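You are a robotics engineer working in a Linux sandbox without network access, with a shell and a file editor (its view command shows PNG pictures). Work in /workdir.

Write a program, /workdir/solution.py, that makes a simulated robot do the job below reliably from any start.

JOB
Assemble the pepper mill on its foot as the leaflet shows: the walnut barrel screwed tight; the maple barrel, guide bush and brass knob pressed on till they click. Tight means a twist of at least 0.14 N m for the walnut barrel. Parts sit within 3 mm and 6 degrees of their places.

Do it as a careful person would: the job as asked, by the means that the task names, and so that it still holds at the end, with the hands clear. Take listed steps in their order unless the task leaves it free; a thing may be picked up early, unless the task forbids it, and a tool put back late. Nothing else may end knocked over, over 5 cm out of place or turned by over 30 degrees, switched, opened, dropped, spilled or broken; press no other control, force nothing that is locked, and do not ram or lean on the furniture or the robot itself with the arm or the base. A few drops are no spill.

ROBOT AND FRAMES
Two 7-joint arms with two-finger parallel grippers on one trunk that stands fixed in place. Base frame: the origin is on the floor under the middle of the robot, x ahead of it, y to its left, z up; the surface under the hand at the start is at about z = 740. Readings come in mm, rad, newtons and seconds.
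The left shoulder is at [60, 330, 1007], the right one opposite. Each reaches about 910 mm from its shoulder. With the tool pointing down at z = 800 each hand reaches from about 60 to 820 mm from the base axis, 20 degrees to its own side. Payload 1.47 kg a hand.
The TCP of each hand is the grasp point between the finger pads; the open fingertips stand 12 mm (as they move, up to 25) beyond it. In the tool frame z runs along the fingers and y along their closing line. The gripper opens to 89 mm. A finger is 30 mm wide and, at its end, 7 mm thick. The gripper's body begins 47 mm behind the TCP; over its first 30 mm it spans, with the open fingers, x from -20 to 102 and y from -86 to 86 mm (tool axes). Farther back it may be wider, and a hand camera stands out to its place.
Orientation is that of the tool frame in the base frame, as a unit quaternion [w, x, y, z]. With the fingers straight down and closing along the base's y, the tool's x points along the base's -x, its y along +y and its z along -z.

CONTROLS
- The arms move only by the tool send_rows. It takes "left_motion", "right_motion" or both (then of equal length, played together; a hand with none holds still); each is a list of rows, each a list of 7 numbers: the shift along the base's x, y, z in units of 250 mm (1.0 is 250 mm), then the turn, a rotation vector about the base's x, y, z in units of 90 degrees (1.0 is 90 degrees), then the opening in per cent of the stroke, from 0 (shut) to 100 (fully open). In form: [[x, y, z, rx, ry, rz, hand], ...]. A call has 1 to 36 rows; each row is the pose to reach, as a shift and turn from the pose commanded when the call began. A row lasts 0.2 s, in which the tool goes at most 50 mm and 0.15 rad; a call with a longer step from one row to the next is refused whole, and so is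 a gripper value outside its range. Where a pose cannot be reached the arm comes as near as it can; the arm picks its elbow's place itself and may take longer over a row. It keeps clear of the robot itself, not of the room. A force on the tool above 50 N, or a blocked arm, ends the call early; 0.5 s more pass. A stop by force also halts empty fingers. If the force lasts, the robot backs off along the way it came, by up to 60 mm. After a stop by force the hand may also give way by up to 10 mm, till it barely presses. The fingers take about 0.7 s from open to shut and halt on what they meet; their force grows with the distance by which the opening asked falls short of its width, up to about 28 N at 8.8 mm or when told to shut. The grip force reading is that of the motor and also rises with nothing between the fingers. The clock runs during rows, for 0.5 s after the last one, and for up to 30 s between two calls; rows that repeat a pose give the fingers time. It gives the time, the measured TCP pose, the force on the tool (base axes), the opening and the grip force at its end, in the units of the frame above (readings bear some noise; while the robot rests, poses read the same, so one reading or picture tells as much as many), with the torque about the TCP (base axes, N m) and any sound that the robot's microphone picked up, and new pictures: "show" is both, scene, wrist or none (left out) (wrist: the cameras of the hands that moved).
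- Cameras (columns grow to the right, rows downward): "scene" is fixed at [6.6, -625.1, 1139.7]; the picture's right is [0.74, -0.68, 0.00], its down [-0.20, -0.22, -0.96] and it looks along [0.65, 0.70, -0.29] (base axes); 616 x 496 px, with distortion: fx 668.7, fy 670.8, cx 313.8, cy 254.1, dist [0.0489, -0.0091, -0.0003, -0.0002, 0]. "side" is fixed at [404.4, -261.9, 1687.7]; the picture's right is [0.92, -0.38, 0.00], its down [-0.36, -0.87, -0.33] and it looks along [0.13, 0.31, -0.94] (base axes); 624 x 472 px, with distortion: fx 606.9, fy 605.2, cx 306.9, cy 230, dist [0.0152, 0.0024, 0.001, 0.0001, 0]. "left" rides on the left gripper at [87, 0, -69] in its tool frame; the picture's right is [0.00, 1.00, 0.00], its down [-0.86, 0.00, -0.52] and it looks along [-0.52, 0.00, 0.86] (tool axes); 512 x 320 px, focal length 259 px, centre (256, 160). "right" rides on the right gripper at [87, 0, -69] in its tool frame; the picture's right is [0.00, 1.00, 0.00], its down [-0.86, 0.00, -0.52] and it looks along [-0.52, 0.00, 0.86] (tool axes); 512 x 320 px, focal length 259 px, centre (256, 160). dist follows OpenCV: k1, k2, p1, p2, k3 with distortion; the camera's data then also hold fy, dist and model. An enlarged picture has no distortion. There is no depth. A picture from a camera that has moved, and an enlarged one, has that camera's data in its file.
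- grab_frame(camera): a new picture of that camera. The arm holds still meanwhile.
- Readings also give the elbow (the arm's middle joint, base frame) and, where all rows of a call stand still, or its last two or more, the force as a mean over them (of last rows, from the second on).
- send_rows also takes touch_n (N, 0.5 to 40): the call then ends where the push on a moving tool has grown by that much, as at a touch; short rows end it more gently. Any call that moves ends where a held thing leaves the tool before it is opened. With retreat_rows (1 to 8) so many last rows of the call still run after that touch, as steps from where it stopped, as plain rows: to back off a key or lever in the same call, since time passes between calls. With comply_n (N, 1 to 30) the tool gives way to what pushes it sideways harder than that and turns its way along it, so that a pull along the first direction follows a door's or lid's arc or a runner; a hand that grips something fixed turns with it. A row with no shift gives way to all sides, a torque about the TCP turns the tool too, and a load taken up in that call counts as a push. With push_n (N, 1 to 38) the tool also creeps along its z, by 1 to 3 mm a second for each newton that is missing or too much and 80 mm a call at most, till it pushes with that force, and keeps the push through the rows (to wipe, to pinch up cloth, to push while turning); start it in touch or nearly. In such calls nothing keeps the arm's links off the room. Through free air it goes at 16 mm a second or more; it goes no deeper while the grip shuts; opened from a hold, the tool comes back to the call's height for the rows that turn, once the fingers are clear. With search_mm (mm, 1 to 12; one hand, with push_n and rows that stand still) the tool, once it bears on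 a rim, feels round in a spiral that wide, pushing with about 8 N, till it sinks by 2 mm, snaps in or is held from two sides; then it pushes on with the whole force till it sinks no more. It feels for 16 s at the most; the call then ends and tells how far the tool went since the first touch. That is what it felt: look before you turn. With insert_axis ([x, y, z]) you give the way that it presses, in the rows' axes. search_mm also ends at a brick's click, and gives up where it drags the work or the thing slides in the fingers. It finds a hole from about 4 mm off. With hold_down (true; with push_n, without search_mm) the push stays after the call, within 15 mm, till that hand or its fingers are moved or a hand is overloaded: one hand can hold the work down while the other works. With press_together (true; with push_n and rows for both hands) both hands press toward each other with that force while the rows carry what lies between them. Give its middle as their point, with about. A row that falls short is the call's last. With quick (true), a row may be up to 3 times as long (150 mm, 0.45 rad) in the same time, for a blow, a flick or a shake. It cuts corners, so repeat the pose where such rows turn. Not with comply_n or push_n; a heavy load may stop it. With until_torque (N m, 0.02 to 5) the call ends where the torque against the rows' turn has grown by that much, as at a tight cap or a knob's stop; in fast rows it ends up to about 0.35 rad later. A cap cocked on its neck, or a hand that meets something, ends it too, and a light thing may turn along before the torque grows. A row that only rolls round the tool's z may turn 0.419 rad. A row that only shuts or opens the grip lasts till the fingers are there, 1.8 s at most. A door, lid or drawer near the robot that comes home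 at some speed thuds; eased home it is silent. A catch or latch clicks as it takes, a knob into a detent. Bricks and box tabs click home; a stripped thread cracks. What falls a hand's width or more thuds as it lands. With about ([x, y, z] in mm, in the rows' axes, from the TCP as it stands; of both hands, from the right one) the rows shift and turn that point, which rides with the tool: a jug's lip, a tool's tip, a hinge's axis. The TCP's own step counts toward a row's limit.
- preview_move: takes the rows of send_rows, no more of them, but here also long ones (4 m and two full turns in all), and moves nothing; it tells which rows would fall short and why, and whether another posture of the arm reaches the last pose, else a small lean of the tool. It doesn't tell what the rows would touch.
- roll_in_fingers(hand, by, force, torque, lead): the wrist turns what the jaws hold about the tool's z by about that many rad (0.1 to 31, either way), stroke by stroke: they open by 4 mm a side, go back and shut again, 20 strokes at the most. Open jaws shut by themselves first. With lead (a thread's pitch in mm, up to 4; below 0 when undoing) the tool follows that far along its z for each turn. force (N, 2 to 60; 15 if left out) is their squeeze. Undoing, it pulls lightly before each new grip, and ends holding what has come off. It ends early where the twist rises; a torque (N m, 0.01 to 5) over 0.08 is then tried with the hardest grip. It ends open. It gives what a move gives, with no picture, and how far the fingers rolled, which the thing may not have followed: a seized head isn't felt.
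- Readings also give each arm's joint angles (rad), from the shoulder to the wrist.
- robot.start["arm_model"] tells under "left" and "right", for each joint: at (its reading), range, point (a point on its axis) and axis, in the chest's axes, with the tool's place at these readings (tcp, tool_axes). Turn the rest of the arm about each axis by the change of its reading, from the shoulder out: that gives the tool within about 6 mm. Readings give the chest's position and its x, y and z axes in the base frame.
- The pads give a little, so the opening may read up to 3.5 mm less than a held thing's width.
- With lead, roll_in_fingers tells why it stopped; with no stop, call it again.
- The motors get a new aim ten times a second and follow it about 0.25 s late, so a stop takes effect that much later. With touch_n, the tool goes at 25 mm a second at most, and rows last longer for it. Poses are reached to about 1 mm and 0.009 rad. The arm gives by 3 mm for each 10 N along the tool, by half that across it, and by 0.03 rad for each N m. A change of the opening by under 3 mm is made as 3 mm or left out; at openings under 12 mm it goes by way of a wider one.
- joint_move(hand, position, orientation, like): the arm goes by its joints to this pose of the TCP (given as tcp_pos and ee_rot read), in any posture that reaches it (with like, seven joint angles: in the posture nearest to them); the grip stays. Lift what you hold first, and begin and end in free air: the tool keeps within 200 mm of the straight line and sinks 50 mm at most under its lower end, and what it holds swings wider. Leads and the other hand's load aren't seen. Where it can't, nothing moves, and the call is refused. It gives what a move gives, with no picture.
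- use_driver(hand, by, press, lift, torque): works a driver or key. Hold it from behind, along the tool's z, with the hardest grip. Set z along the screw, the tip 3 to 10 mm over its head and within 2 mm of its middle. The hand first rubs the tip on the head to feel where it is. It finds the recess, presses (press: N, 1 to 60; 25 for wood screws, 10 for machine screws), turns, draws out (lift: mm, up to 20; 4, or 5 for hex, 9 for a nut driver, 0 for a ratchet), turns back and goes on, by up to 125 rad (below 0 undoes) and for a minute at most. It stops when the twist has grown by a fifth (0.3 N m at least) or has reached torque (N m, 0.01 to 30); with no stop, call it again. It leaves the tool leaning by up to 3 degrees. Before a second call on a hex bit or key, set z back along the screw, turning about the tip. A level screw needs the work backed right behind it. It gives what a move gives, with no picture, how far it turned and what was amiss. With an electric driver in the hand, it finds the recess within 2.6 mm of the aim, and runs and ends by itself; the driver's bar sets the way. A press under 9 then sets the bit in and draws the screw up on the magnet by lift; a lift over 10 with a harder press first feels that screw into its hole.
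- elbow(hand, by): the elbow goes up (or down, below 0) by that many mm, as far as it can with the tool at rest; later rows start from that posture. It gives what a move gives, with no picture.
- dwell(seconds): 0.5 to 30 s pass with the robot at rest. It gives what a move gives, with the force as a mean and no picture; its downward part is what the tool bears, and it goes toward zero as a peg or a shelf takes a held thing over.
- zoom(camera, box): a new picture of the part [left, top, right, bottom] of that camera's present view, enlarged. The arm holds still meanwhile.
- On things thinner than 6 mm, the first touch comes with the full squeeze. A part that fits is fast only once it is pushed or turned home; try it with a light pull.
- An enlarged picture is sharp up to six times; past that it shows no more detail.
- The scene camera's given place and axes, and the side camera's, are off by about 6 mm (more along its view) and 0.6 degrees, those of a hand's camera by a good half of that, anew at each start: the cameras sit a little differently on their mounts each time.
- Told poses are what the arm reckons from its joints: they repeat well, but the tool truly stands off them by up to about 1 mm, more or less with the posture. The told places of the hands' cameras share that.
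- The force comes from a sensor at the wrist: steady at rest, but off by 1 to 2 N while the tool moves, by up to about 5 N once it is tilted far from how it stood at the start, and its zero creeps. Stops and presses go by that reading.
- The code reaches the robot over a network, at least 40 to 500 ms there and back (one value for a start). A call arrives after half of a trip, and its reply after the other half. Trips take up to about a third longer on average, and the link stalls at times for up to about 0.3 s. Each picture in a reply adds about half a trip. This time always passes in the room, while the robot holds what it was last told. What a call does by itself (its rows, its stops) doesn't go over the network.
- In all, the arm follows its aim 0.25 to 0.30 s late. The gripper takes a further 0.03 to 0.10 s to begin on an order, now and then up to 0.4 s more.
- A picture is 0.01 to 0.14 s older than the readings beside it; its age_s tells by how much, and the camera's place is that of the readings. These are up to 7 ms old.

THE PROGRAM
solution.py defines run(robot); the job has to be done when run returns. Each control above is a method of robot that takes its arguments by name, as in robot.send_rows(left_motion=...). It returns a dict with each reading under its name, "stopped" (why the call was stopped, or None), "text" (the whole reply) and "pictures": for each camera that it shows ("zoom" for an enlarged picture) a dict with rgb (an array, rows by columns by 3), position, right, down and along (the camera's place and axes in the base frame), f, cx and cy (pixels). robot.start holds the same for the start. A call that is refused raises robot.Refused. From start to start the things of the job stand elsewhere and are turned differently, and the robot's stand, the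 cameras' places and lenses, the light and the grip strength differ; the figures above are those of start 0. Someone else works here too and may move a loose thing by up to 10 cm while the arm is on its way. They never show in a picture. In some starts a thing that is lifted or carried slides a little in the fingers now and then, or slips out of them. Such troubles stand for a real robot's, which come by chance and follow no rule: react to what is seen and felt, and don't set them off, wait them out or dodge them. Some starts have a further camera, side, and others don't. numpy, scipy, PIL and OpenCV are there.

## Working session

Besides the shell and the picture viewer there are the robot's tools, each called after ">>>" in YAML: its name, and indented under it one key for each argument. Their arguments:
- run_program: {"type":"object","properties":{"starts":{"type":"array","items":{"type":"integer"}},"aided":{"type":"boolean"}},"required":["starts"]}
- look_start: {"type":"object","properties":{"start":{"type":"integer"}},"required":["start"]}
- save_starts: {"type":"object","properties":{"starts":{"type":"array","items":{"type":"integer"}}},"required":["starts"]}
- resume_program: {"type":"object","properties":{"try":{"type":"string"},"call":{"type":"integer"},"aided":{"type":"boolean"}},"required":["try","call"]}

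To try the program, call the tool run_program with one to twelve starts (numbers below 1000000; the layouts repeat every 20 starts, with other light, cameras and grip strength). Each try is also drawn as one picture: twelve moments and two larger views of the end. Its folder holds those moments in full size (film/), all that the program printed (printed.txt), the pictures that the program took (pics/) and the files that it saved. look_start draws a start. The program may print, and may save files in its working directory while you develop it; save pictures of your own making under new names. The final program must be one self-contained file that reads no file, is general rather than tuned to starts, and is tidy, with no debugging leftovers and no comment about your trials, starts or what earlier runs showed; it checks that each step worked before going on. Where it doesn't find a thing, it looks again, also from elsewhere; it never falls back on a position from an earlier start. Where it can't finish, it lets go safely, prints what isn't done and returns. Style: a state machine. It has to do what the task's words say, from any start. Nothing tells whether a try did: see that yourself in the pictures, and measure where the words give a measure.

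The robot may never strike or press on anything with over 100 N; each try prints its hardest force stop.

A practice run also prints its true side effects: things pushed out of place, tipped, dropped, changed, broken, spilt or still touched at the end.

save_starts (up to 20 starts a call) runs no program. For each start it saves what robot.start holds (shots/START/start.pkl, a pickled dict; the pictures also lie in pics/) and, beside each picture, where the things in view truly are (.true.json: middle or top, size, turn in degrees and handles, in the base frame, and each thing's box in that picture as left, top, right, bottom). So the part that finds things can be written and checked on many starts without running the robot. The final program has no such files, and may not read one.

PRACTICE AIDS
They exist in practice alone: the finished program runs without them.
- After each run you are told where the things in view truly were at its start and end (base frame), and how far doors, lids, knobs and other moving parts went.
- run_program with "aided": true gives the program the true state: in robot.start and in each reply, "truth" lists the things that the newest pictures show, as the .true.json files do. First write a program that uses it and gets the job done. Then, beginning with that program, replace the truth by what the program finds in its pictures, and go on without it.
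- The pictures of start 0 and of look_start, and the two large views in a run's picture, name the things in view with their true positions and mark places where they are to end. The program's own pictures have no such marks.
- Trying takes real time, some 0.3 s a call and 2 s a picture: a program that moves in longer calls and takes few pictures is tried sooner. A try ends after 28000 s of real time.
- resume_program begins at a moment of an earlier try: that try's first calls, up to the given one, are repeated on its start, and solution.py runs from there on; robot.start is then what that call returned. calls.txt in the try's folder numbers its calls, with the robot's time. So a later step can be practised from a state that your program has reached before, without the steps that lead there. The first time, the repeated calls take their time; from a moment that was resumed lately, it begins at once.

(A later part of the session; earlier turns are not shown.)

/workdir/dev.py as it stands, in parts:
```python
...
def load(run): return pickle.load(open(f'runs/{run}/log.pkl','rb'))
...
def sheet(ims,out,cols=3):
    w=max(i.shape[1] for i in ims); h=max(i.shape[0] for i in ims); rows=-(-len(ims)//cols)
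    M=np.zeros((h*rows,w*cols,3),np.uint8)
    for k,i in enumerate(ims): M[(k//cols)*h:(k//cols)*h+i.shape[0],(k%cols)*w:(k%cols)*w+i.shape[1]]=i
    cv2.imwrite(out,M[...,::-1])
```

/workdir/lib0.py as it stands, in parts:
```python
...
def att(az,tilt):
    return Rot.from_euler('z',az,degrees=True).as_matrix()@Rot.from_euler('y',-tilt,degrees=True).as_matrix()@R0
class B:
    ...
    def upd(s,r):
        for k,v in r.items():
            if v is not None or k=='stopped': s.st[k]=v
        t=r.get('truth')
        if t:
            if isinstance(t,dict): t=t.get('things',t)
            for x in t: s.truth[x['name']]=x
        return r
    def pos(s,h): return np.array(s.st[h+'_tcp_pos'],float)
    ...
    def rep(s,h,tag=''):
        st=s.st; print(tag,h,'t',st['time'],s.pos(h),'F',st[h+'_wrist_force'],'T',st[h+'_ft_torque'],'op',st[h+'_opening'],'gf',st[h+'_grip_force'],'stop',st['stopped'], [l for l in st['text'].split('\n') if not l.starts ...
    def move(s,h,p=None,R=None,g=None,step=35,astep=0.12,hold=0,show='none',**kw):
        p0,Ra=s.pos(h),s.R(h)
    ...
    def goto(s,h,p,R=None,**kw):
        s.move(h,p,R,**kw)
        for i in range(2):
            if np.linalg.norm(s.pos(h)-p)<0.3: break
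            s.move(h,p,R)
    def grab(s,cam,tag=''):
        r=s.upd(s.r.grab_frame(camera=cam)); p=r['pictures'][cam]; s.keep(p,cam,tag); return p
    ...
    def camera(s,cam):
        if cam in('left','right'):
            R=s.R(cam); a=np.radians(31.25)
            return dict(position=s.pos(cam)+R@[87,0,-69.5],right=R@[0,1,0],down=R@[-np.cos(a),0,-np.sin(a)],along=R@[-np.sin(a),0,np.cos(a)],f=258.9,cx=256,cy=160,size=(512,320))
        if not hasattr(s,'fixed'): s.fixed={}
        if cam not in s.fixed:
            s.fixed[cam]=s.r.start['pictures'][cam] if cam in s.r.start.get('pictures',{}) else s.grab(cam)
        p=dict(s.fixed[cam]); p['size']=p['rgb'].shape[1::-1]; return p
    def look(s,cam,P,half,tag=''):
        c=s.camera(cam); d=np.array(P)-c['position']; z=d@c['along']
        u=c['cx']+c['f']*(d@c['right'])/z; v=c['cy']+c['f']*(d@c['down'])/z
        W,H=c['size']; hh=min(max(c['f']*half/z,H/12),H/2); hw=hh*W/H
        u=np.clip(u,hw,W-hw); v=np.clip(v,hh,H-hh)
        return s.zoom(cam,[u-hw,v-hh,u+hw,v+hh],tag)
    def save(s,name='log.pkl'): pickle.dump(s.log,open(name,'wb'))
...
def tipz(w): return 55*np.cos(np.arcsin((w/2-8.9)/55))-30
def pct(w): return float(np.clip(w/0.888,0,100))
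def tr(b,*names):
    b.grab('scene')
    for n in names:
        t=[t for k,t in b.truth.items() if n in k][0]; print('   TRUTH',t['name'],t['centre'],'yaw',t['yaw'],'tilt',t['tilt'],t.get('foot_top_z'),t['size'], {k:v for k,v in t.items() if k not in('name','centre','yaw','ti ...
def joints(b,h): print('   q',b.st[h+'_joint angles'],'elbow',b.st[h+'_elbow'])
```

View /workdir/tmp/a.png

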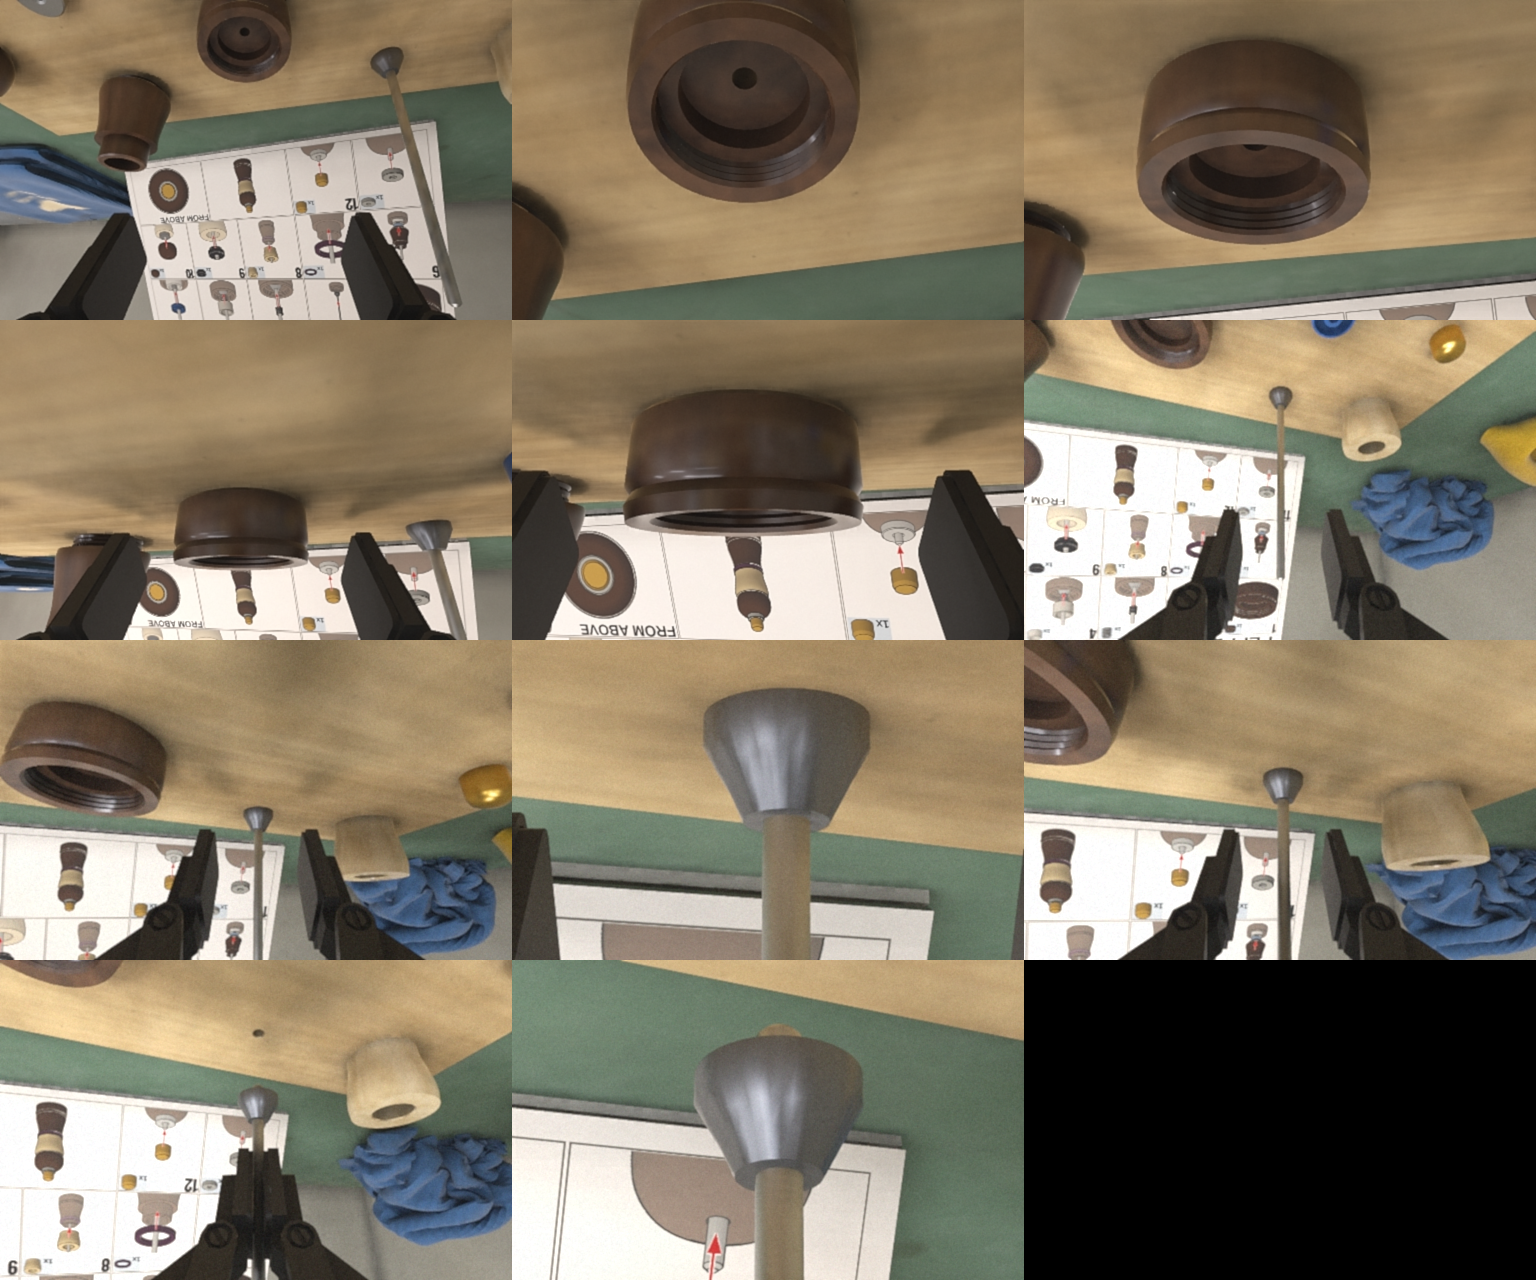

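```bash
cd /workdir; cat > e3lib.py <<'EOF'
TILT=35
UP=np.array([0,0,1.])
def azim(h,P,off=45):
    s=1 if h=='left' else -1
    return np.degrees(np.arctan2(P[1]-330*s,P[0]-60))+s*off
def base(b,n):
    t=[t for k,t in b.truth.items() if n in k][0]
    return np.array(t['centre'][:2]+[t['foot_top_z'][0]],float)
def pick(b,h,n,w,hc,fwd,lift=950,tilt=TILT):
    b.grab('scene')
    for k in range(3):
        P=base(b,n); az=azim(h,P); R=att(az,tilt); f=np.array([np.cos(np.radians(az)),np.sin(np.radians(az)),0])
        T=P+hc*UP-fwd*f-R@[15,0,tipz(w)]
        if k==0:
            b.move(h,np.r_[b.pos(h)[:2],max(b.pos(h)[2],960)])
            b.move(h,np.r_[(T-40*f)[:2],960],R,g=pct(w+20))
        b.goto(h,T+60*UP-40*f,R); b.grab(h,n+' pre')
        if np.linalg.norm(base(b,n)-P)<2: break
    b.look(h,P+10*UP,35,n+' pre')
    b.goto(h,T+6*UP,R,step=15); b.goto(h,T,R,step=3); b.rep(h,n+' at')
    b.move(h,g=0,hold=2); b.rep(h,n+' shut')
    loc=b.R(h).T@(P-b.pos(h)); print('   loc',loc)
    b.move(h,b.pos(h)+30*UP,step=8); b.look(h,b.pos(h)+R@loc+5*UP,35,n+' held'); tr(b,n)
    b.move(h,np.r_[b.pos(h)[:2],lift+(b.pos(h)[2]-30-P[2])])
    return loc
def over(b,h,loc,P,tilt=TILT,**kw):
    R=att(azim(h,P),tilt); b.goto(h,P-R@loc,R,**kw); return R
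def down(b,h,dz,n=3,step=5,tag=''):
    b.move(h,b.pos(h)-dz*UP,touch_n=n,step=step); b.rep(h,tag+' down')
def release(b,h,w):
    b.move(h,g=pct(w+12),hold=2); b.rep(h,'open')
    f=b.R(h)[:,2].copy(); f[2]=0; f/=np.linalg.norm(f)
    b.move(h,b.pos(h)-45*f+25*UP,step=15)
    b.move(h,np.r_[b.pos(h)[:2],960])
def park(b,h):
    s=1 if h=='left' else -1
    b.move(h,[400,260*s,1000],att(25*s,TILT))
def thread(b,h,n,w,hc,fwd,zfin,touch=3):
    loc=pick(b,h,n,w,hc,fwd)
    tr(b,'foot','shaft',n)
    F=base(b,'foot'); top=[t for k,t in b.truth.items() if 'shaft' in k][0]['foot_top_z'][1]
    R=over(b,h,loc,np.r_[F[:2],950])
    over(b,h,loc,np.r_[F[:2],top+4]); b.look(h,np.r_[F[:2],top+4],35,n+' over'); b.look('scene',np.r_[F[:2],top],40,n); tr(b,n,'shaft')
    down(b,h,top+4-zfin,touch,tag=n); print('   bottom at',b.pos(h)+R@loc); b.look('scene',np.r_[F[:2],zfin],70,n); tr(b,n,'shaft','foot')
    return loc
EOF
cat > e3.py <<'EOF'
def run(robot):
    b=B(robot); b.camera('scene')
    try:
        park(b,'right')
        h='left'
        loc=pick(b,h,'shaft',6,40,12,lift=810)
        F=base(b,'foot')
        R=over(b,h,loc,F+45*UP); over(b,h,loc,F+14*UP,step=10); b.look(h,F+25*UP,35,'shaft over'); tr(b,'shaft')
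        down(b,h,20,4,2,'shaft'); print('   bottom at',b.pos(h)+R@loc); tr(b,'shaft','foot')
        release(b,h,6); tr(b,'shaft','foot'); b.look('scene',F+90*UP,100,'shaft')
        thread(b,h,'coil',12,5,3,776); release(b,h,12); tr(b,'coil','shaft','foot'); b.look('scene',F+30*UP,40,'coil')
        thread(b,h,'burr',32,16,2,763); release(b,h,32); tr(b,'burr','shaft','foot'); b.look('scene',F+30*UP,40,'burr')
        thread(b,h,'seat',28,1,1.5,788); release(b,h,28); tr(b,'seat','coil','shaft','foot'); b.look('scene',F+30*UP,40,'seat')
        park(b,h)
    finally: b.save()
EOF
cat lib0.py e3lib.py e3.py > solution.py
```

```text
(no output)
```

>>> run_program:
  starts: [1]
  aided: true

```text
start 1: the program ran to its end; ended at 144 s after 140 calls; force stops 0; side effects: none; picture: runs/006_start1/film.png
truly, at the start (base frame, mm): mill foot middle [560.0, 5.0, 766.0], turned -90.0 degrees; grinder shaft middle [610.0, 100.0, 830.0], turned -90.0 degrees; coil spring middle [435.0, 95.0, 761.0], turned -90.0 degrees; ring burr middle [435.0, 185.0, 765.0], turned -90.0 degrees; blue spring seat middle [525.0, 105.0, 758.0], turned -90.0 degrees; purple band middle [435.0, -95.0, 758.0], turned -90.0 degrees; domed mill head middle [540.0, -190.0, 771.0], turned -90.0 degrees; steel collar middle [515.0, -100.0, 758.0], turned -90.0 degrees; walnut barrel middle [605.0, -100.0, 788.0], turned -90.0 degrees; maple barrel middle [605.0, 190.0, 775.0], turned -90.0 degrees; guide bush middle [435.0, -185.0, 762.0], turned -90.0 degrees; brass knob middle [515.0, 190.0, 763.0], turned -90.0 degrees; assembly board middle [520.0, 5.0, 747.0], turned -90.0 degrees; yellow cloth middle [545.0, 460.0, 762.0], its own corners [[488.0, 520.0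, 741.0], [439.0, 419.0, 744.0], [624.0, 459.0, 741.0], [588.0, 572.0, 741.0]], 24% lying open; leaflet middle [844.0, -21.0, 873.0], turned -84.0 degrees
truly, at the end (base frame, mm): mill foot middle [562.0, 3.0, 766.0], turned -90.0 degrees; grinder shaft middle [562.0, 3.0, 838.0], turned -96.0 degrees; coil spring middle [562.0, 3.0, 783.0], turned -93.0 degrees; ring burr middle [562.0, 3.0, 773.0], turned -101.0 degrees; blue spring seat middle [563.0, 3.0, 794.0], turned -96.0 degrees; purple band middle [435.0, -95.0, 758.0], turned -90.0 degrees; domed mill head middle [540.0, -190.0, 771.0], turned -90.0 degrees; steel collar middle [515.0, -100.0, 758.0], turned -90.0 degrees; walnut barrel middle [605.0, -100.0, 788.0], turned -90.0 degrees; maple barrel middle [605.0, 190.0, 775.0], turned -90.0 degrees; guide bush middle [435.0, -185.0, 762.0], turned -90.0 degrees; brass knob middle [515.0, 190.0, 763.0], turned -90.0 degrees; yellow cloth middle [545.0, 460.0, 762.0], its own corners [[488.0, 520.0, 741.0], [439.0, 419.0, 744.0], [624.0, 459.0, 741.0], [588.0, 572.0, 741.0]], 24% lying open; assembly board middle [520.0, 5.0, 747.0], turned -90.0 degrees
0 tilt 0 [755.0, 922.0] [22.0, 22.0, 167.0] {}
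   TRUTH mill foot [561.0, 4.0, 766.0] yaw -90.0 tilt 0 [754.0, 778.0] [57.0, 57.0, 24.0] {}
seat at left t 117.6 [522.4 103.2 784. ] F [-0.6, 0.5, 0.4] T [-0.07, -0.04, -0.06] op 48.3 gf 0.0 stop None ["left joints allow a turn about the tool's z of: [1.92, -5.934]"]
seat shut left t 119.3 [522.2 103.3 783.7] F [-0.6, 0.4, 0.3] T [-0.04, -0.09, -0.05] op 26.9 gf 27.9 stop None ["left joints allow a turn about the tool's z of: [1.92, -5.934]"]
   loc [14.37  0.74 26.19]
   TRUTH blue spring seat [527.0, 104.0, 788.0] yaw -89.0 tilt 0 [784.0, 792.0] [28.0, 27.0, 8.0] {}
   TRUTH mill foot [561.0, 4.0, 766.0] yaw -90.0 tilt 0 [754.0, 778.0] [57.0, 57.0, 24.0] {}
   TRUTH grinder shaft [561.0, 4.0, 838.0] yaw -95.0 tilt 0 [755.0, 922.0] [22.0, 22.0, 167.0] {}
   TRUTH blue spring seat [526.0, 104.0, 955.0] yaw -89.0 tilt 0 [951.0, 959.0] [28.0, 27.0, 8.0] {}
   TRUTH blue spring seat [563.0, 3.0, 930.0] yaw -96.0 tilt 0 [926.0, 934.0] [28.0, 27.0, 8.0] {}
   TRUTH grinder shaft [561.0, 4.0, 838.0] yaw -95.0 tilt 0 [755.0, 922.0] [22.0, 22.0, 167.0] {}
seat down left t 136.3 [558.2   2.8 819.3] F [-0.4, 0.3, 0.0] T [-0.02, -0.03, -0.03] op 26.9 gf 28.5 stop stopped in row 28 (left hand): the force on the tool changed by as much as was asked; the commanded pose now lies on the row's line, as far along as the tool got ["left joints allow a turn about the tool's z of: [1.571, -5.934]", "stopped in row 28 (left hand): the force on the tool changed by as much as was asked; the commanded pose now lies on the row's line, as far along as the tool got"]
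   bottom at [561.23   4.2  789.61]
   TRUTH blue spring seat [563.0, 3.0, 794.0] yaw -96.0 tilt 0 [790.0, 798.0] [28.0, 27.0, 8.0] {}
   TRUTH grinder shaft [563.0, 3.0, 839.0] yaw -96.0 tilt 0 [755.0, 922.0] [22.0, 22.0, 167.0] {}
   TRUTH mill foot [562.0, 3.0, 766.0] yaw -90.0 tilt 0 [754.0, 778.0] [57.0, 57.0, 24.0] {}
open left t 138.2 [558.3   2.8 819.5] F [-0.2, 0.3, -0.1] T [-0.02, -0.04, -0.03] op 39.6 gf 0.0 stop None ["left joints allow a turn about the tool's z of: [1.571, -5.934]"]
   TRUTH blue spring seat [563.0, 3.0, 794.0] yaw -96.0 tilt 0 [790.0, 798.0] [28.0, 27.0, 8.0] {}
   TRUTH coil spring [562.0, 3.0, 783.0] yaw -93.0 tilt 0 [776.0, 790.0] [12.0, 12.0, 14.0] {}
   TRUTH grinder shaft [562.0, 3.0, 838.0] yaw -96.0 tilt 0 [755.0, 922.0] [22.0, 22.0, 167.0] {}
   TRUTH mill foot [562.0, 3.0, 766.0] yaw -90.0 tilt 0 [754.0, 778.0] [57.0, 57.0, 24.0] {}
```

```bash
cd /workdir; sed -E 's/\["(left|right) joints allow[^"]*"(, )?//; s/the force on the tool changed.*/TOUCH/' runs/006_start1/printed.txt | cut -c1-170 | grep -v "foot \[560.0, 5.0\|foot \[561.0, 4.0" | head -60; python3 - <<'EOF'
from dev import *
L=load('006_start1')
ims=[q['rgb'][:,52:564] for q in L if q['cam']=='scene' and q['tag']]
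sheet([cv2.resize(i,None,fx=.7,fy=.7,interpolation=cv2.INTER_AREA) for i in ims],'tmp/a.png',5)
EOF
```

```text
shaft at left t 15.7 [597.4  94.3 815.6] F [-0.6, 0.0, 0.4] T [-0.01, -0.05, -0.02] op 26.0 gf 0.0 stop None ]
shaft shut left t 17.4 [597.4  94.6 815.6] F [-1.2, 1.0, 0.2] T [0.06, -0.08, -0.02] op 6.0 gf 27.2 stop None ]
   loc [27.89 -0.13 64.16]
   TRUTH grinder shaft [611.0, 99.0, 861.0] yaw -90.0 tilt 0 [778.0, 945.0] [22.0, 22.0, 167.0] {}
   TRUTH grinder shaft [560.0, 3.0, 852.0] yaw -96.0 tilt 0 [768.0, 935.0] [22.0, 22.0, 167.0] {}
shaft down left t 29.8 [546.7   1.6 823.6] F [-0.6, 0.3, 1.0] T [-0.02, -0.01, -0.03] op 6.0 gf 27.2 stop stopped in row 9 (left hand): TOUCH
   bottom at [560.38   4.37 755.05]
   TRUTH grinder shaft [560.0, 3.0, 839.0] yaw -95.0 tilt 0 [755.0, 922.0] [22.0, 22.0, 167.0] {}
   TRUTH mill foot [560.0, 4.0, 766.0] yaw -90.0 tilt 0 [754.0, 778.0] [57.0, 57.0, 24.0] {}
open left t 31.5 [546.7   1.6 823.5] F [-0.5, 0.3, 0.4] T [-0.04, -0.02, -0.03] op 17.9 gf 0.0 stop None ]
   TRUTH grinder shaft [560.0, 3.0, 838.0] yaw -95.0 tilt 0 [755.0, 922.0] [22.0, 22.0, 167.0] {}
   TRUTH mill foot [560.0, 4.0, 766.0] yaw -90.0 tilt 0 [754.0, 778.0] [57.0, 57.0, 24.0] {}
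coil at left t 48.1 [430.7  93.7 788.6] F [-0.5, 0.3, 0.3] T [-0.03, -0.03, -0.04] op 32.0 gf 0.0 stop None ]
coil shut left t 49.8 [430.6  94.7 788.4] F [-0.6, 0.1, 0.4] T [0.0, -0.04, -0.02] op 12.0 gf 27.7 stop None ]
   loc [16.03 -0.69 30.75]
   TRUTH coil spring [435.0, 94.0, 791.0] yaw -90.0 tilt 0 [784.0, 798.0] [12.0, 12.0, 14.0] {}
   TRUTH mill foot [560.0, 4.0, 766.0] yaw -90.0 tilt 0 [754.0, 778.0] [57.0, 57.0, 24.0] {}
   TRUTH grinder shaft [560.0, 3.0, 838.0] yaw -95.0 tilt 0 [755.0, 922.0] [22.0, 22.0, 167.0] {}
   TRUTH coil spring [435.0, 95.0, 957.0] yaw -90.0 tilt 0 [950.0, 964.0] [12.0, 12.0, 14.0] {}
   TRUTH coil spring [560.0, 4.0, 933.0] yaw -91.0 tilt 0 [926.0, 940.0] [12.0, 12.0, 14.0] {}
   TRUTH grinder shaft [560.0, 3.0, 838.0] yaw -95.0 tilt 0 [755.0, 922.0] [22.0, 22.0, 167.0] {}
coil down left t 65.5 [555.9   3.4 810.5] F [-0.5, 0.2, 0.4] T [-0.02, -0.03, -0.03] op 12.0 gf 28.1 stop None ]
   bottom at [560.45   3.65 776.12]
   TRUTH coil spring [560.0, 3.0, 783.0] yaw -91.0 tilt 0 [776.0, 790.0] [12.0, 12.0, 14.0] {}
   TRUTH grinder shaft [560.0, 4.0, 838.0] yaw -95.0 tilt 0 [755.0, 922.0] [22.0, 22.0, 167.0] {}
   TRUTH mill foot [560.0, 4.0, 766.0] yaw -90.0 tilt 0 [754.0, 778.0] [57.0, 57.0, 24.0] {}
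open left t 67.5 [555.9   3.7 810.3] F [-0.5, 0.2, 0.6] T [-0.02, -0.03, -0.02] op 23.7 gf 0.1 stop None ]
   TRUTH coil spring [560.0, 4.0, 783.0] yaw -92.0 tilt 0 [776.0, 790.0] [12.0, 12.0, 14.0] {}
   TRUTH grinder shaft [560.0, 4.0, 838.0] yaw -95.0 tilt 0 [755.0, 922.0] [22.0, 22.0, 167.0] {}
   TRUTH mill foot [560.0, 4.0, 766.0] yaw -90.0 tilt 0 [754.0, 778.0] [57.0, 57.0, 24.0] {}
burr at left t 83.8 [431.3 183.3 799.5] F [-0.4, 0.5, 0.1] T [-0.05, -0.04, -0.05] op 51.5 gf 0.1 stop None ]
burr shut left t 85.5 [431.3 183.5 799.5] F [-0.4, 0.6, 0.2] T [-0.03, -0.06, -0.06] op 31.5 gf 27.8 stop None ]
   loc [22.82 -0.17 39.56]
   TRUTH ring burr [435.0, 185.0, 795.0] yaw -90.0 tilt 0 [783.0, 806.0] [32.0, 32.0, 23.0] {}
   TRUTH mill foot [560.0, 4.0, 766.0] yaw -90.0 tilt 0 [754.0, 778.0] [57.0, 57.0, 24.0] {}
   TRUTH grinder shaft [560.0, 4.0, 838.0] yaw -95.0 tilt 0 [755.0, 922.0] [22.0, 22.0, 167.0] {}
   TRUTH ring burr [435.0, 185.0, 961.0] yaw -90.0 tilt 0 [950.0, 973.0] [32.0, 32.0, 23.0] {}
   TRUTH ring burr [561.0, 4.0, 938.0] yaw -102.0 tilt 0 [926.0, 950.0] [32.0, 32.0, 23.0] {}
   TRUTH grinder shaft [560.0, 4.0, 838.0] yaw -95.0 tilt 0 [755.0, 922.0] [22.0, 22.0, 167.0] {}
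burr down left t 102.5 [556.7   3.8 812.4] F [-0.5, 0.1, -0.1] T [0.0, -0.06, -0.02] op 31.5 gf 28.1 stop stopped in row 33 (left hand): TOUCH
   bottom at [560.65   4.46 766.9 ]
   TRUTH ring burr [561.0, 3.0, 779.0] yaw -102.0 tilt 1 [767.0, 791.0] [32.0, 32.0, 23.0] {}
   TRUTH grinder shaft [561.0, 4.0, 838.0] yaw -95.0 tilt 0 [755.0, 922.0] [22.0, 22.0, 167.0] {}
open left t 104.4 [556.7   3.6 812.8] F [-0.5, 0.0, 0.1] T [0.01, -0.06, -0.01] op 43.7 gf 0.0 stop None ]
   TRUTH ring burr [561.0, 4.0, 773.0] yaw -101.0 tilt 0 [762.0, 785.0] [32.0, 32.0, 23.0] {}
   TRUTH grinder shaft [561.0, 4.0, 838.0] yaw -95.0 tilt 0 [755.0, 922.0] [22.0, 22.0, 167.0] {}
seat at left t 117.6 [522.4 103.2 784. ] F [-0.6, 0.5, 0.4] T [-0.07, -0.04, -0.06] op 48.3 gf 0.0 stop None ]
seat shut left t 119.3 [522.2 103.3 783.7] F [-0.6, 0.4, 0.3] T [-0.04, -0.09, -0.05] op 26.9 gf 27.9 stop None ]
   loc [14.37  0.74 26.19]
   TRUTH blue spring seat [527.0, 104.0, 788.0] yaw -89.0 tilt 0 [784.0, 792.0] [28.0, 27.0, 8.0] {}
   TRUTH grinder shaft [561.0, 4.0, 838.0] yaw -95.0 tilt 0 [755.0, 922.0] [22.0, 22.0, 167.0] {}
   TRUTH blue spring seat [526.0, 104.0, 955.0] yaw -89.0 tilt 0 [951.0, 959.0] [28.0, 27.0, 8.0] {}
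   TRUTH blue spring seat [563.0, 3.0, 930.0] yaw -96.0 tilt 0 [926.0, 934.0] [28.0, 27.0, 8.0] {}
   TRUTH grinder shaft [561.0, 4.0, 838.0] yaw -95.0 tilt 0 [755.0, 922.0] [22.0, 22.0, 167.0] {}
seat down left t 136.3 [558.2   2.8 819.3] F [-0.4, 0.3, 0.0] T [-0.02, -0.03, -0.03] op 26.9 gf 28.5 stop stopped in row 28 (left hand): TOUCH
   bottom at [561.23   4.2  789.61]
   TRUTH blue spring seat [563.0, 3.0, 794.0] yaw -96.0 tilt 0 [790.0, 798.0] [28.0, 27.0, 8.0] {}
   TRUTH grinder shaft [563.0, 3.0, 839.0] yaw -96.0 tilt 0 [755.0, 922.0] [22.0, 22.0, 167.0] {}
   TRUTH mill foot [562.0, 3.0, 766.0] yaw -90.0 tilt 0 [754.0, 778.0] [57.0, 57.0, 24.0] {}
open left t 138.2 [558.3   2.8 819.5] F [-0.2, 0.3, -0.1] T [-0.02, -0.04, -0.03] op 39.6 gf 0.0 stop None ]
```

View /workdir/tmp/a.png

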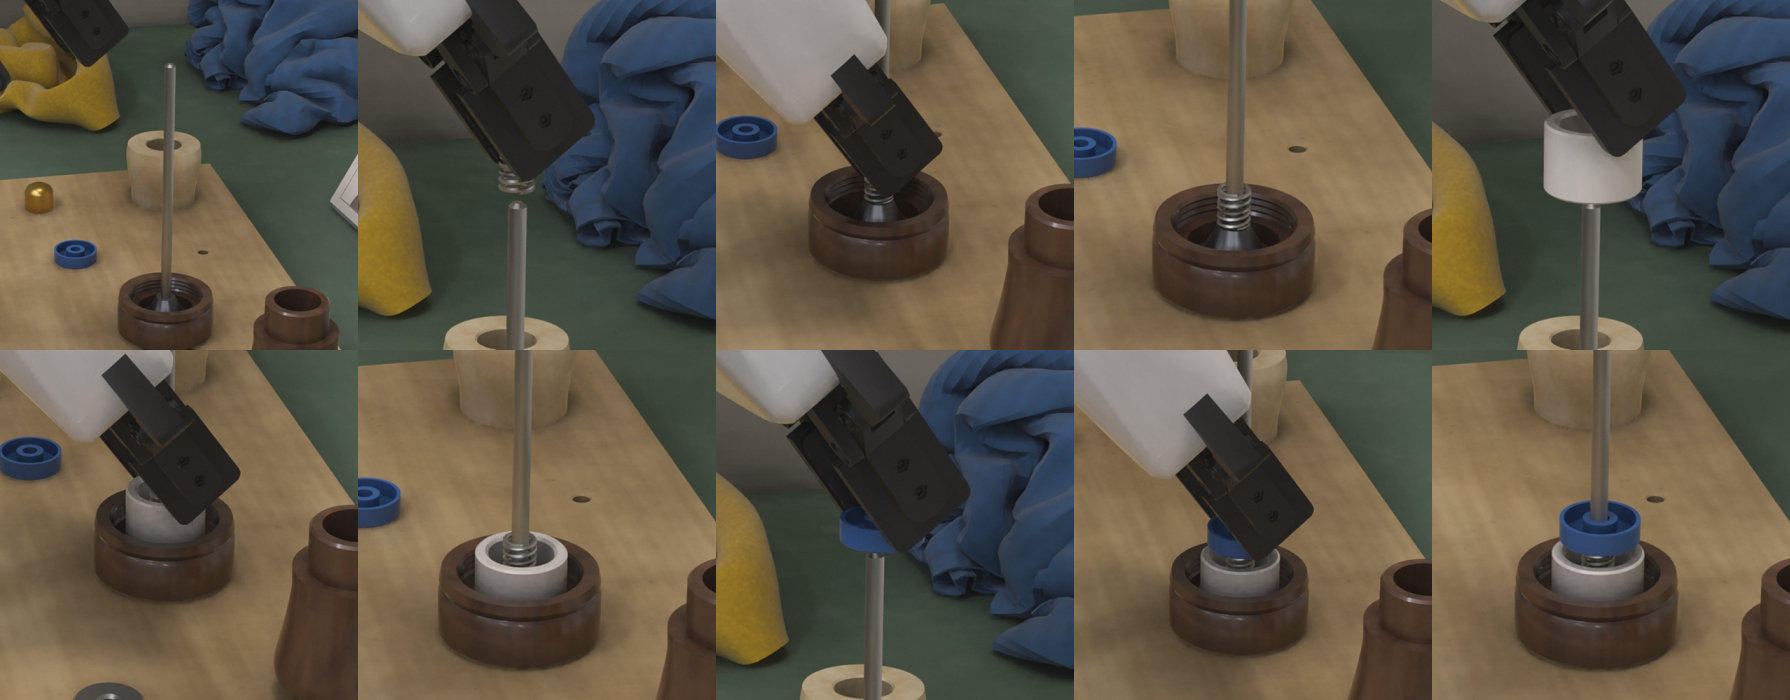

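```bash
cd /workdir; python3 - <<'EOF'
s=open('lib0.py').read()
s=s.replace("""[l for l in st['text'].split('\\n') if not l.startswith(('left_','right_','time','chest'))])""","""[l[:110] for l in st['text'].split('\\n') if not l.startswith(('left_','right_','time','chest','stopped')) and 'joints allow' not in l])""")
s=s.replace("'stop',st['stopped']","'stop',(st['stopped'] or '')[:80]")
s=s.replace("print('   TRUTH',t['name'],t['centre'],'yaw',t['yaw'],'tilt',t['tilt'],t.get('foot_top_z'),t['size'],","print('   TRUTH',t['name'],t['centre'],'yaw',t['yaw'],'tilt',t['tilt'],t.get('foot_top_z'),")
open('lib0.py','w').write(s)
EOF
cat > e4.py <<'EOF'
def turn(b,h,loc,deg,dz=0,n=10,**kw):
    rows=[[0,0,dz*i/n/250,0,0,deg*i/n/90,b.grip[h]] for i in range(1,n+1)]
    return b.upd(b.r.send_rows(**{h+'_motion':rows},about=[float(v) for v in b.R(h)@loc],**kw))
def run(robot):
    b=B(robot); b.camera('scene')
    try:
        h='right'
        loc=thread(b,h,'walnut',33,57,5,768,4)
        pickle.dump(loc,open('loc.pkl','wb'))
        r=b.upd(robot.dwell(seconds=1)); b.rep(h,'dwell')
        for k in range(4):
            turn(b,h,loc,-12,-0.1,4,until_torque=0.15); b.rep(h,'turn'); tr(b,'walnut','foot')
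        b.look('scene',base(b,'foot')+40*UP,70,'walnut')
    finally: b.save()
EOF
cat lib0.py e3lib.py e4.py > solution.py
```

```text
(no output)
```

>>> resume_program:
  try: "006_start1"
  call: 140
  aided: true

```text
start 1: the program ran to its end; ended at 186 s after 41 calls; force stops 0; side effects: mill lower is still touched; picture: runs/007_start1/film.png
truly, at the start (base frame, mm): mill foot middle [560.0, 5.0, 766.0], turned -90.0 degrees; grinder shaft middle [610.0, 100.0, 830.0], turned -90.0 degrees; coil spring middle [435.0, 95.0, 761.0], turned -90.0 degrees; ring burr middle [435.0, 185.0, 765.0], turned -90.0 degrees; blue spring seat middle [525.0, 105.0, 758.0], turned -90.0 degrees; purple band middle [435.0, -95.0, 758.0], turned -90.0 degrees; domed mill head middle [540.0, -190.0, 771.0], turned -90.0 degrees; steel collar middle [515.0, -100.0, 758.0], turned -90.0 degrees; walnut barrel middle [605.0, -100.0, 788.0], turned -90.0 degrees; maple barrel middle [605.0, 190.0, 775.0], turned -90.0 degrees; guide bush middle [435.0, -185.0, 762.0], turned -90.0 degrees; brass knob middle [515.0, 190.0, 763.0], turned -90.0 degrees; assembly board middle [520.0, 5.0, 747.0], turned -90.0 degrees; yellow cloth middle [545.0, 460.0, 762.0], its own corners [[488.0, 520.0, 741.0], [439.0, 419.0, 744.0], [624.0, 459.0, 741.0], [588.0, 572.0, 741.0]], 24% lying open; leaflet middle [844.0, -21.0, 873.0], turned -84.0 degrees
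truly, at the end (base frame, mm): mill foot middle [563.0, 3.0, 768.0], turned -138.0 degrees; grinder shaft middle [563.0, 3.0, 841.0], turned -144.0 degrees; coil spring middle [563.0, 3.0, 785.0], turned -141.0 degrees; ring burr middle [562.0, 4.0, 776.0], turned -149.0 degrees; blue spring seat middle [563.0, 3.0, 796.0], turned -144.0 degrees; purple band middle [435.0, -95.0, 758.0], turned -90.0 degrees; domed mill head middle [540.0, -190.0, 771.0], turned -90.0 degrees; steel collar middle [515.0, -100.0, 758.0], turned -90.0 degrees; walnut barrel middle [563.0, 3.0, 811.0], turned -128.0 degrees; maple barrel middle [605.0, 190.0, 775.0], turned -90.0 degrees; guide bush middle [435.0, -185.0, 762.0], turned -90.0 degrees; brass knob middle [515.0, 190.0, 763.0], turned -90.0 degrees; assembly board middle [520.0, 5.0, 747.0], turned -90.0 degrees; leaflet middle [844.0, -21.0, 873.0], turned -84.0 degrees; yellow cloth middle [545.0, 460.0, 762.0], its own corners [[488.0, 520.0, 741.0], [439.0, 419.0, 744.0], [624.0, 459.0, 741.0], [588.0, 572.0, 741.0]], 24% lying open
walnut at right t 158.8 [598.9 -97.6 840. ] F [0.0, -0.7, -0.4] T [0.07, -0.03, 0.06] op 52.9 gf 0.0 stop  []
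walnut shut right t 160.5 [599.  -97.6 840. ] F [0.1, -0.6, -0.1] T [0.08, -0.04, 0.04] op 33.6 gf 27.5 stop  []
   loc [44.01 -0.04 74.17]
   TRUTH walnut barrel [605.0, -100.0, 818.0] yaw -90.0 tilt 0 [783.0, 852.0] {}
   TRUTH mill foot [562.0, 3.0, 766.0] yaw -90.0 tilt 0 [754.0, 778.0] {}
   TRUTH grinder shaft [562.0, 3.0, 838.0] yaw -96.0 tilt 0 [755.0, 922.0] {}
   TRUTH walnut barrel [604.0, -100.0, 984.0] yaw -90.0 tilt 1 [949.0, 1019.0] {}
   TRUTH walnut barrel [563.0, 2.0, 961.0] yaw -80.0 tilt 0 [926.0, 995.0] {}
   TRUTH grinder shaft [562.0, 3.0, 838.0] yaw -96.0 tilt 0 [755.0, 922.0] {}
walnut down right t 176.4 [556.3   3.9 861.4] F [0.0, -0.9, -1.6] T [0.11, -0.01, 0.08] op 33.6 gf 28.5 stop stopped in row 32 (right hand): the force on the tool changed by as much as was  []
   bottom at [562.66   2.58 775.4 ]
   TRUTH walnut barrel [563.0, 3.0, 811.0] yaw -80.0 tilt 0 [776.0, 845.0] {}
   TRUTH grinder shaft [563.0, 3.0, 841.0] yaw -96.0 tilt 0 [757.0, 924.0] {}
   TRUTH mill foot [563.0, 3.0, 768.0] yaw -90.0 tilt 0 [756.0, 780.0] {}
dwell right t 178.4 [556.4   4.  861.8] F [-0.2, -0.7, -1.5] T [0.09, -0.03, 0.06] op 33.6 gf 28.1 stop  []
turn right t 179.9 [556.3   5.1 861.9] F [0.1, -0.6, -1.5] T [0.08, 0.0, 0.04] op 33.6 gf 27.6 stop  []
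   TRUTH walnut barrel [562.0, 3.0, 811.0] yaw -92.0 tilt 0 [776.0, 846.0] {}
   TRUTH mill foot [562.0, 3.0, 768.0] yaw -102.0 tilt 0 [756.0, 781.0] {}
turn right t 181.6 [556.7   7.3 861.7] F [0.0, -0.8, -1.6] T [0.09, -0.01, 0.06] op 33.6 gf 27.9 stop  []
   TRUTH walnut barrel [562.0, 3.0, 811.0] yaw -104.0 tilt 0 [776.0, 845.0] {}
   TRUTH mill foot [562.0, 3.0, 768.0] yaw -114.0 tilt 0 [756.0, 780.0] {}
turn right t 183.4 [557.9   8.2 862. ] F [0.3, -1.0, -1.7] T [0.11, 0.03, 0.03] op 33.6 gf 27.9 stop  []
   TRUTH walnut barrel [563.0, 3.0, 811.0] yaw -116.0 tilt 0 [777.0, 846.0] {}
   TRUTH mill foot [563.0, 3.0, 769.0] yaw -126.0 tilt 0 [756.0, 781.0] {}
turn right t 185.2 [558.7   9.  861.6] F [0.5, -0.9, -1.7] T [0.1, 0.06, 0.01] op 33.6 gf 28.0 stop  []
   TRUTH walnut barrel [563.0, 3.0, 811.0] yaw -128.0 tilt 0 [776.0, 845.0] {}
   TRUTH mill foot [563.0, 4.0, 768.0] yaw -138.0 tilt 0 [756.0, 780.0] {}
```

```bash
cd /workdir; cat >> e3lib.py <<'EOF'
def turn(b,h,loc,deg,dz=0,n=10,**kw):
    rows=[[0,0,dz*i/n/250,0,0,deg*i/n/90,b.grip[h]] for i in range(1,n+1)]
    return b.upd(b.r.send_rows(**{h+'_motion':rows},about=[float(v) for v in b.R(h)@loc],**kw))
def trs(b,*names):
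    b.grab('scene'); print('   T:',' | '.join('%s %s y%d t%d %s'%(n,t['centre'][:2],t['yaw'],t['tilt'],t['foot_top_z']) for n in names for k,t in b.truth.items() if n in k))
EOF
cat > e5.py <<'EOF'
def run(robot):
    b=B(robot); b.camera('scene')
    try:
        h='right'; loc=np.array([44.01,-0.04,74.17])
        b.move(h,b.pos(h)-2.5*UP); b.rep(h,'low'); trs(b,'walnut','foot')
        b.move(h,g=pct(45),hold=2); b.rep(h,'open'); trs(b,'walnut','foot')
        for F in (0,3,8,15,25):
            turn(b,h,loc,60,0,8); joints(b,h)
            b.move(h,g=0,hold=2); b.rep(h,'shut'); trs(b,'walnut','foot')
            kw=dict(push_n=F,insert_axis=[0,0,-1]) if F else {}
            if F: b.move(h,hold=4,**kw); b.rep(h,'push')
            for k in range(2):
                turn(b,h,loc,-30,0,6,**kw); b.rep(h,'turn %d'%F); trs(b,'walnut','foot')
            if F: b.move(h,b.pos(h)+0.1*UP)
            b.move(h,g=pct(45),hold=2); b.rep(h,'open'); trs(b,'walnut','foot')
        b.look('scene',base(b,'foot')+40*UP,70,'walnut')
    finally: b.save()
EOF
cat lib0.py e3lib.py e5.py > solution.py; tail -2 runs/007_start1/calls.txt
```

```text
180 185.3 s grab_frame
181 185.5 s zoom
```

>>> resume_program:
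  try: "007_start1"
  call: 181
  aided: true

```text
start 1: the program ran to its end; ended at 251 s after 59 calls; force stops 0; side effects: none; picture: runs/008_start1/film.png
truly, at the start (base frame, mm): mill foot middle [560.0, 5.0, 766.0], turned -90.0 degrees; grinder shaft middle [610.0, 100.0, 830.0], turned -90.0 degrees; coil spring middle [435.0, 95.0, 761.0], turned -90.0 degrees; ring burr middle [435.0, 185.0, 765.0], turned -90.0 degrees; blue spring seat middle [525.0, 105.0, 758.0], turned -90.0 degrees; purple band middle [435.0, -95.0, 758.0], turned -90.0 degrees; domed mill head middle [540.0, -190.0, 771.0], turned -90.0 degrees; steel collar middle [515.0, -100.0, 758.0], turned -90.0 degrees; walnut barrel middle [605.0, -100.0, 788.0], turned -90.0 degrees; maple barrel middle [605.0, 190.0, 775.0], turned -90.0 degrees; guide bush middle [435.0, -185.0, 762.0], turned -90.0 degrees; brass knob middle [515.0, 190.0, 763.0], turned -90.0 degrees; assembly board middle [520.0, 5.0, 747.0], turned -90.0 degrees; yellow cloth middle [545.0, 460.0, 762.0], its own corners [[488.0, 520.0, 741.0], [439.0, 419.0, 744.0], [624.0, 459.0, 741.0], [588.0, 572.0, 741.0]], 24% lying open; leaflet middle [844.0, -21.0, 873.0], turned -84.0 degrees
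truly, at the end (base frame, mm): mill foot middle [580.0, -3.0, 766.0], turned 137.0 degrees; grinder shaft middle [580.0, -4.0, 838.0], turned 130.0 degrees; coil spring middle [580.0, -4.0, 783.0], turned 131.0 degrees; ring burr middle [580.0, -4.0, 773.0], turned 123.0 degrees; blue spring seat middle [580.0, -4.0, 794.0], turned 127.0 degrees; purple band middle [435.0, -95.0, 758.0], turned -90.0 degrees; domed mill head middle [540.0, -190.0, 771.0], turned -90.0 degrees; steel collar middle [515.0, -100.0, 758.0], turned -90.0 degrees; walnut barrel middle [580.0, -3.0, 807.0], turned -57.0 degrees; maple barrel middle [605.0, 190.0, 775.0], turned -90.0 degrees; guide bush middle [435.0, -185.0, 762.0], turned -90.0 degrees; brass knob middle [515.0, 190.0, 763.0], turned -90.0 degrees; assembly board middle [520.0, 5.0, 747.0], turned -90.0 degrees; leaflet middle [844.0, -21.0, 873.0], turned -84.0 degrees; yellow cloth middle [545.0, 460.0, 762.0], its own corners [[488.0, 520.0, 741.0], [439.0, 419.0, 744.0], [624.0, 459.0, 741.0], [588.0, 572.0, 741.0]], 24% lying open
0.01, 0.0, 0.07] op 33.1 gf 28.5 stop  []
   T: walnut [565.0, 4.0] y79 t0 [774.0, 843.0] | foot [565.0, 4.0] y144 t0 [754.0, 778.0]
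turn 8 right t 221.9 [559.8   9.5 857.2] F [1.2, -0.9, 8.4] T [-0.01, 0.09, 0.06] op 33.1 gf 27.6 stop  []
   T: walnut [565.0, 2.0] y49 t1 [773.0, 843.0] | foot [565.0, 2.0] y141 t1 [754.0, 778.0]
open right t 224.9 [559.7   9.6 857.2] F [0.0, -1.0, -0.3] T [0.11, -0.01, 0.05] op 45.3 gf 0.0 stop  []
   T: walnut [565.0, 2.0] y49 t0 [773.0, 842.0] | foot [565.0, 2.0] y141 t0 [754.0, 778.0]
   q [0.414, 0.374, 0.229, 2.059, -1.196, 0.442, -1.504] elbow [197.0, -257.1, 1260.9]
shut right t 228.9 [556.    2.5 853.9] F [-0.8, -0.3, 3.8] T [-0.01, -0.07, 0.05] op 33.6 gf 26.9 stop  []
   T: walnut [570.0, 3.0] y51 t0 [773.0, 843.0] | foot [571.0, 3.0] y140 t0 [754.0, 778.0]
push right t 230.8 [556.2   2.9 853.6] F [-4.2, -3.5, 15.1] T [-0.25, -0.16, 0.0] op 33.6 gf 27.6 stop  []
turn 15 right t 232.7 [557.4   9.5 853.8] F [-0.4, 0.2, 14.9] T [-0.18, 0.02, 0.1] op 33.6 gf 26.9 stop  []
   T: walnut [571.0, 3.0] y22 t0 [773.0, 843.0] | foot [571.0, 3.0] y139 t0 [754.0, 778.0]
turn 15 right t 234.8 [562.1  13.5 853.7] F [1.9, 2.0, 16.2] T [-0.07, 0.03, 0.07] op 33.6 gf 27.4 stop  []
   T: walnut [570.0, 2.0] y-9 t1 [773.0, 843.0] | foot [571.0, 2.0] y137 t1 [754.0, 779.0]
open right t 237.8 [561.8  13.3 853.9] F [0.0, -1.1, -0.4] T [0.1, -0.02, 0.05] op 45.5 gf 0.1 stop  []
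   T: walnut [571.0, 2.0] y-9 t0 [773.0, 842.0] | foot [571.0, 2.0] y137 t0 [754.0, 778.0]
   q [0.421, 0.4, 0.22, 2.049, -1.227, 0.438, -1.473] elbow [202.2, -253.8, 1257.0]
shut right t 241.8 [556.2   3.8 846.6] F [-2.7, -2.0, 8.4] T [0.03, -0.19, 0.0] op 34.0 gf 27.4 stop  []
   T: walnut [580.0, 5.0] y3 t0 [773.0, 842.0] | foot [580.0, 4.0] y149 t0 [754.0, 778.0]
push right t 243.8 [556.9   4.6 846.3] F [-8.2, -6.1, 24.8] T [-0.1, -0.35, -0.05] op 34.0 gf 28.0 stop  []
turn 25 right t 245.6 [559.6  15.6 845.9] F [-2.6, 2.6, 24.5] T [-0.28, -0.28, 0.16] op 34.0 gf 28.0 stop  []
   T: walnut [581.0, 5.0] y-26 t0 [773.0, 842.0] | foot [581.0, 5.0] y148 t0 [754.0, 778.0]
turn 25 right t 247.7 [565.8  16.8 846.4] F [5.9, 3.6, 25.8] T [-0.24, -0.26, 0.19] op 34.0 gf 28.0 stop  []
   T: walnut [579.0, -3.0] y-57 t2 [772.0, 843.0] | foot [580.0, -3.0] y137 t1 [754.0, 779.0]
open right t 250.9 [566.   16.2 845.9] F [0.1, -1.3, 0.1] T [0.16, 0.0, 0.07] op 44.9 gf 0.0 stop  []
   T: walnut [580.0, -3.0] y-57 t0 [773.0, 842.0] | foot [580.0, -3.0] y137 t0 [754.0, 778.0]
```

```bash
cd /workdir; head -32 runs/008_start1/printed.txt | cut -c1-140; python3 - <<'EOF'
from dev import *
L=load('008_start1')+load('007_start1')
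ims=[q['rgb'] for q in L if q['tag']]
sheet(ims,'tmp/a.png',4)
EOF
```

```text
low right t 186.7 [559.    8.7 859.7] F [0.1, -0.7, -0.8] T [0.09, 0.04, 0.02] op 33.6 gf 27.7 stop  []
   T: walnut [563.0, 3.0] y-128 t0 [774.0, 843.0] | foot [563.0, 3.0] y-138 t0 [754.0, 778.0]
open right t 188.4 [559.    8.7 859.7] F [0.3, -0.9, -0.1] T [0.11, 0.03, 0.03] op 44.4 gf 0.1 stop  []
   T: walnut [563.0, 3.0] y-128 t0 [774.0, 843.0] | foot [563.0, 3.0] y-138 t0 [754.0, 778.0]
   q [0.417, 0.36, 0.23, 2.056, -1.155, 0.452, -1.546] elbow [193.0, -258.0, 1263.0]
shut right t 192.6 [555.1   1.7 859.5] F [-0.5, 0.1, -0.2] T [0.07, -0.05, 0.04] op 33.6 gf 27.8 stop  []
   T: walnut [563.0, 3.0] y-128 t0 [774.0, 844.0] | foot [563.0, 3.0] y-138 t0 [754.0, 778.0]
turn 0 right t 194.7 [557.    6.2 859.2] F [0.2, -1.3, 0.0] T [0.06, 0.04, 0.08] op 33.6 gf 28.6 stop  []
   T: walnut [564.0, 3.0] y-159 t0 [774.0, 843.0] | foot [564.0, 3.0] y-166 t0 [754.0, 778.0]
turn 0 right t 196.8 [559.4   8.8 859.4] F [0.1, -1.2, 0.3] T [0.11, 0.11, 0.01] op 33.6 gf 27.5 stop  []
   T: walnut [564.0, 3.0] y172 t0 [774.0, 843.0] | foot [564.0, 3.0] y164 t0 [754.0, 778.0]
open right t 198.5 [559.2   7.8 859.4] F [0.2, -1.1, 0.0] T [0.13, 0.03, 0.04] op 45.5 gf 0.0 stop  []
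   T: walnut [564.0, 3.0] y172 t0 [774.0, 843.0] | foot [564.0, 3.0] y164 t0 [754.0, 778.0]
   q [0.41, 0.36, 0.236, 2.056, -1.147, 0.454, -1.55] elbow [193.0, -259.1, 1263.0]
shut right t 202.6 [555.9   2.2 859.6] F [-0.3, -0.6, 0.0] T [0.09, -0.04, 0.04] op 33.6 gf 28.2 stop  []
   T: walnut [564.0, 3.0] y172 t0 [774.0, 843.0] | foot [564.0, 3.0] y164 t0 [754.0, 778.0]
push right t 204.5 [556.1   2.3 859.6] F [-1.6, -1.6, 2.9] T [0.03, -0.08, 0.04] op 33.6 gf 28.5 stop  []
turn 3 right t 206.4 [556.8   5.6 859.2] F [-1.0, -1.4, 3.7] T [0.05, 0.07, 0.09] op 33.6 gf 27.8 stop  []
   T: walnut [564.0, 2.0] y141 t0 [774.0, 843.0] | foot [564.0, 2.0] y158 t0 [754.0, 778.0]
turn 3 right t 208.5 [558.9   8.3 859.3] F [0.2, -2.4, 4.8] T [0.02, 0.13, 0.05] op 33.6 gf 28.3 stop  []
   T: walnut [564.0, 1.0] y111 t1 [774.0, 843.0] | foot [564.0, 1.0] y146 t1 [754.0, 778.0]
open right t 211.5 [558.9   8.3 859.4] F [0.0, -1.1, -0.1] T [0.12, 0.0, 0.05] op 45.5 gf 0.1 stop  []
   T: walnut [564.0, 1.0] y111 t0 [774.0, 843.0] | foot [564.0, 1.0] y146 t0 [754.0, 778.0]
   q [0.412, 0.36, 0.232, 2.061, -1.171, 0.45, -1.529] elbow [194.2, -258.0, 1263.1]
shut right t 216.0 [554.9   2.2 858.3] F [-0.2, -0.3, -0.1] T [0.09, -0.09, 0.03] op 33.6 gf 27.9 stop  []
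   T: walnut [564.0, 3.0] y111 t0 [774.0, 843.0] | foot [564.0, 2.0] y146 t0 [754.0, 778.0]
push right t 217.9 [555.3   2.7 858. ] F [-2.8, -2.7, 8.5] T [-0.02, -0.08, 0.02] op 33.1 gf 27.8 stop  []
turn 8 right t 219.8 [557.1   7.7 857.3] F [-1.0, -0.7, 7.6] T [-0.01, 0.0, 0.07] op 33.1 gf 28.5 stop  []
   T: walnut [565.0, 4.0] y79 t0 [774.0, 843.0] | foot [565.0, 4.0] y144 t0 [754.0, 778.0]
turn 8 right t 221.9 [559.8   9.5 857.2] F [1.2, -0.9, 8.4] T [-0.01, 0.09, 0.06] op 33.1 gf 27.6 stop  []
   T: walnut [565.0, 2.0] y49 t1 [773.0, 843.0] | foot [565.0, 2.0] y141 t1 [754.0, 778.0]
open right t 224.9 [559.7   9.6 857.2] F [0.0, -1.0, -0.3] T [0.11, -0.01, 0.05] op 45.3 gf 0.0 stop  []
```

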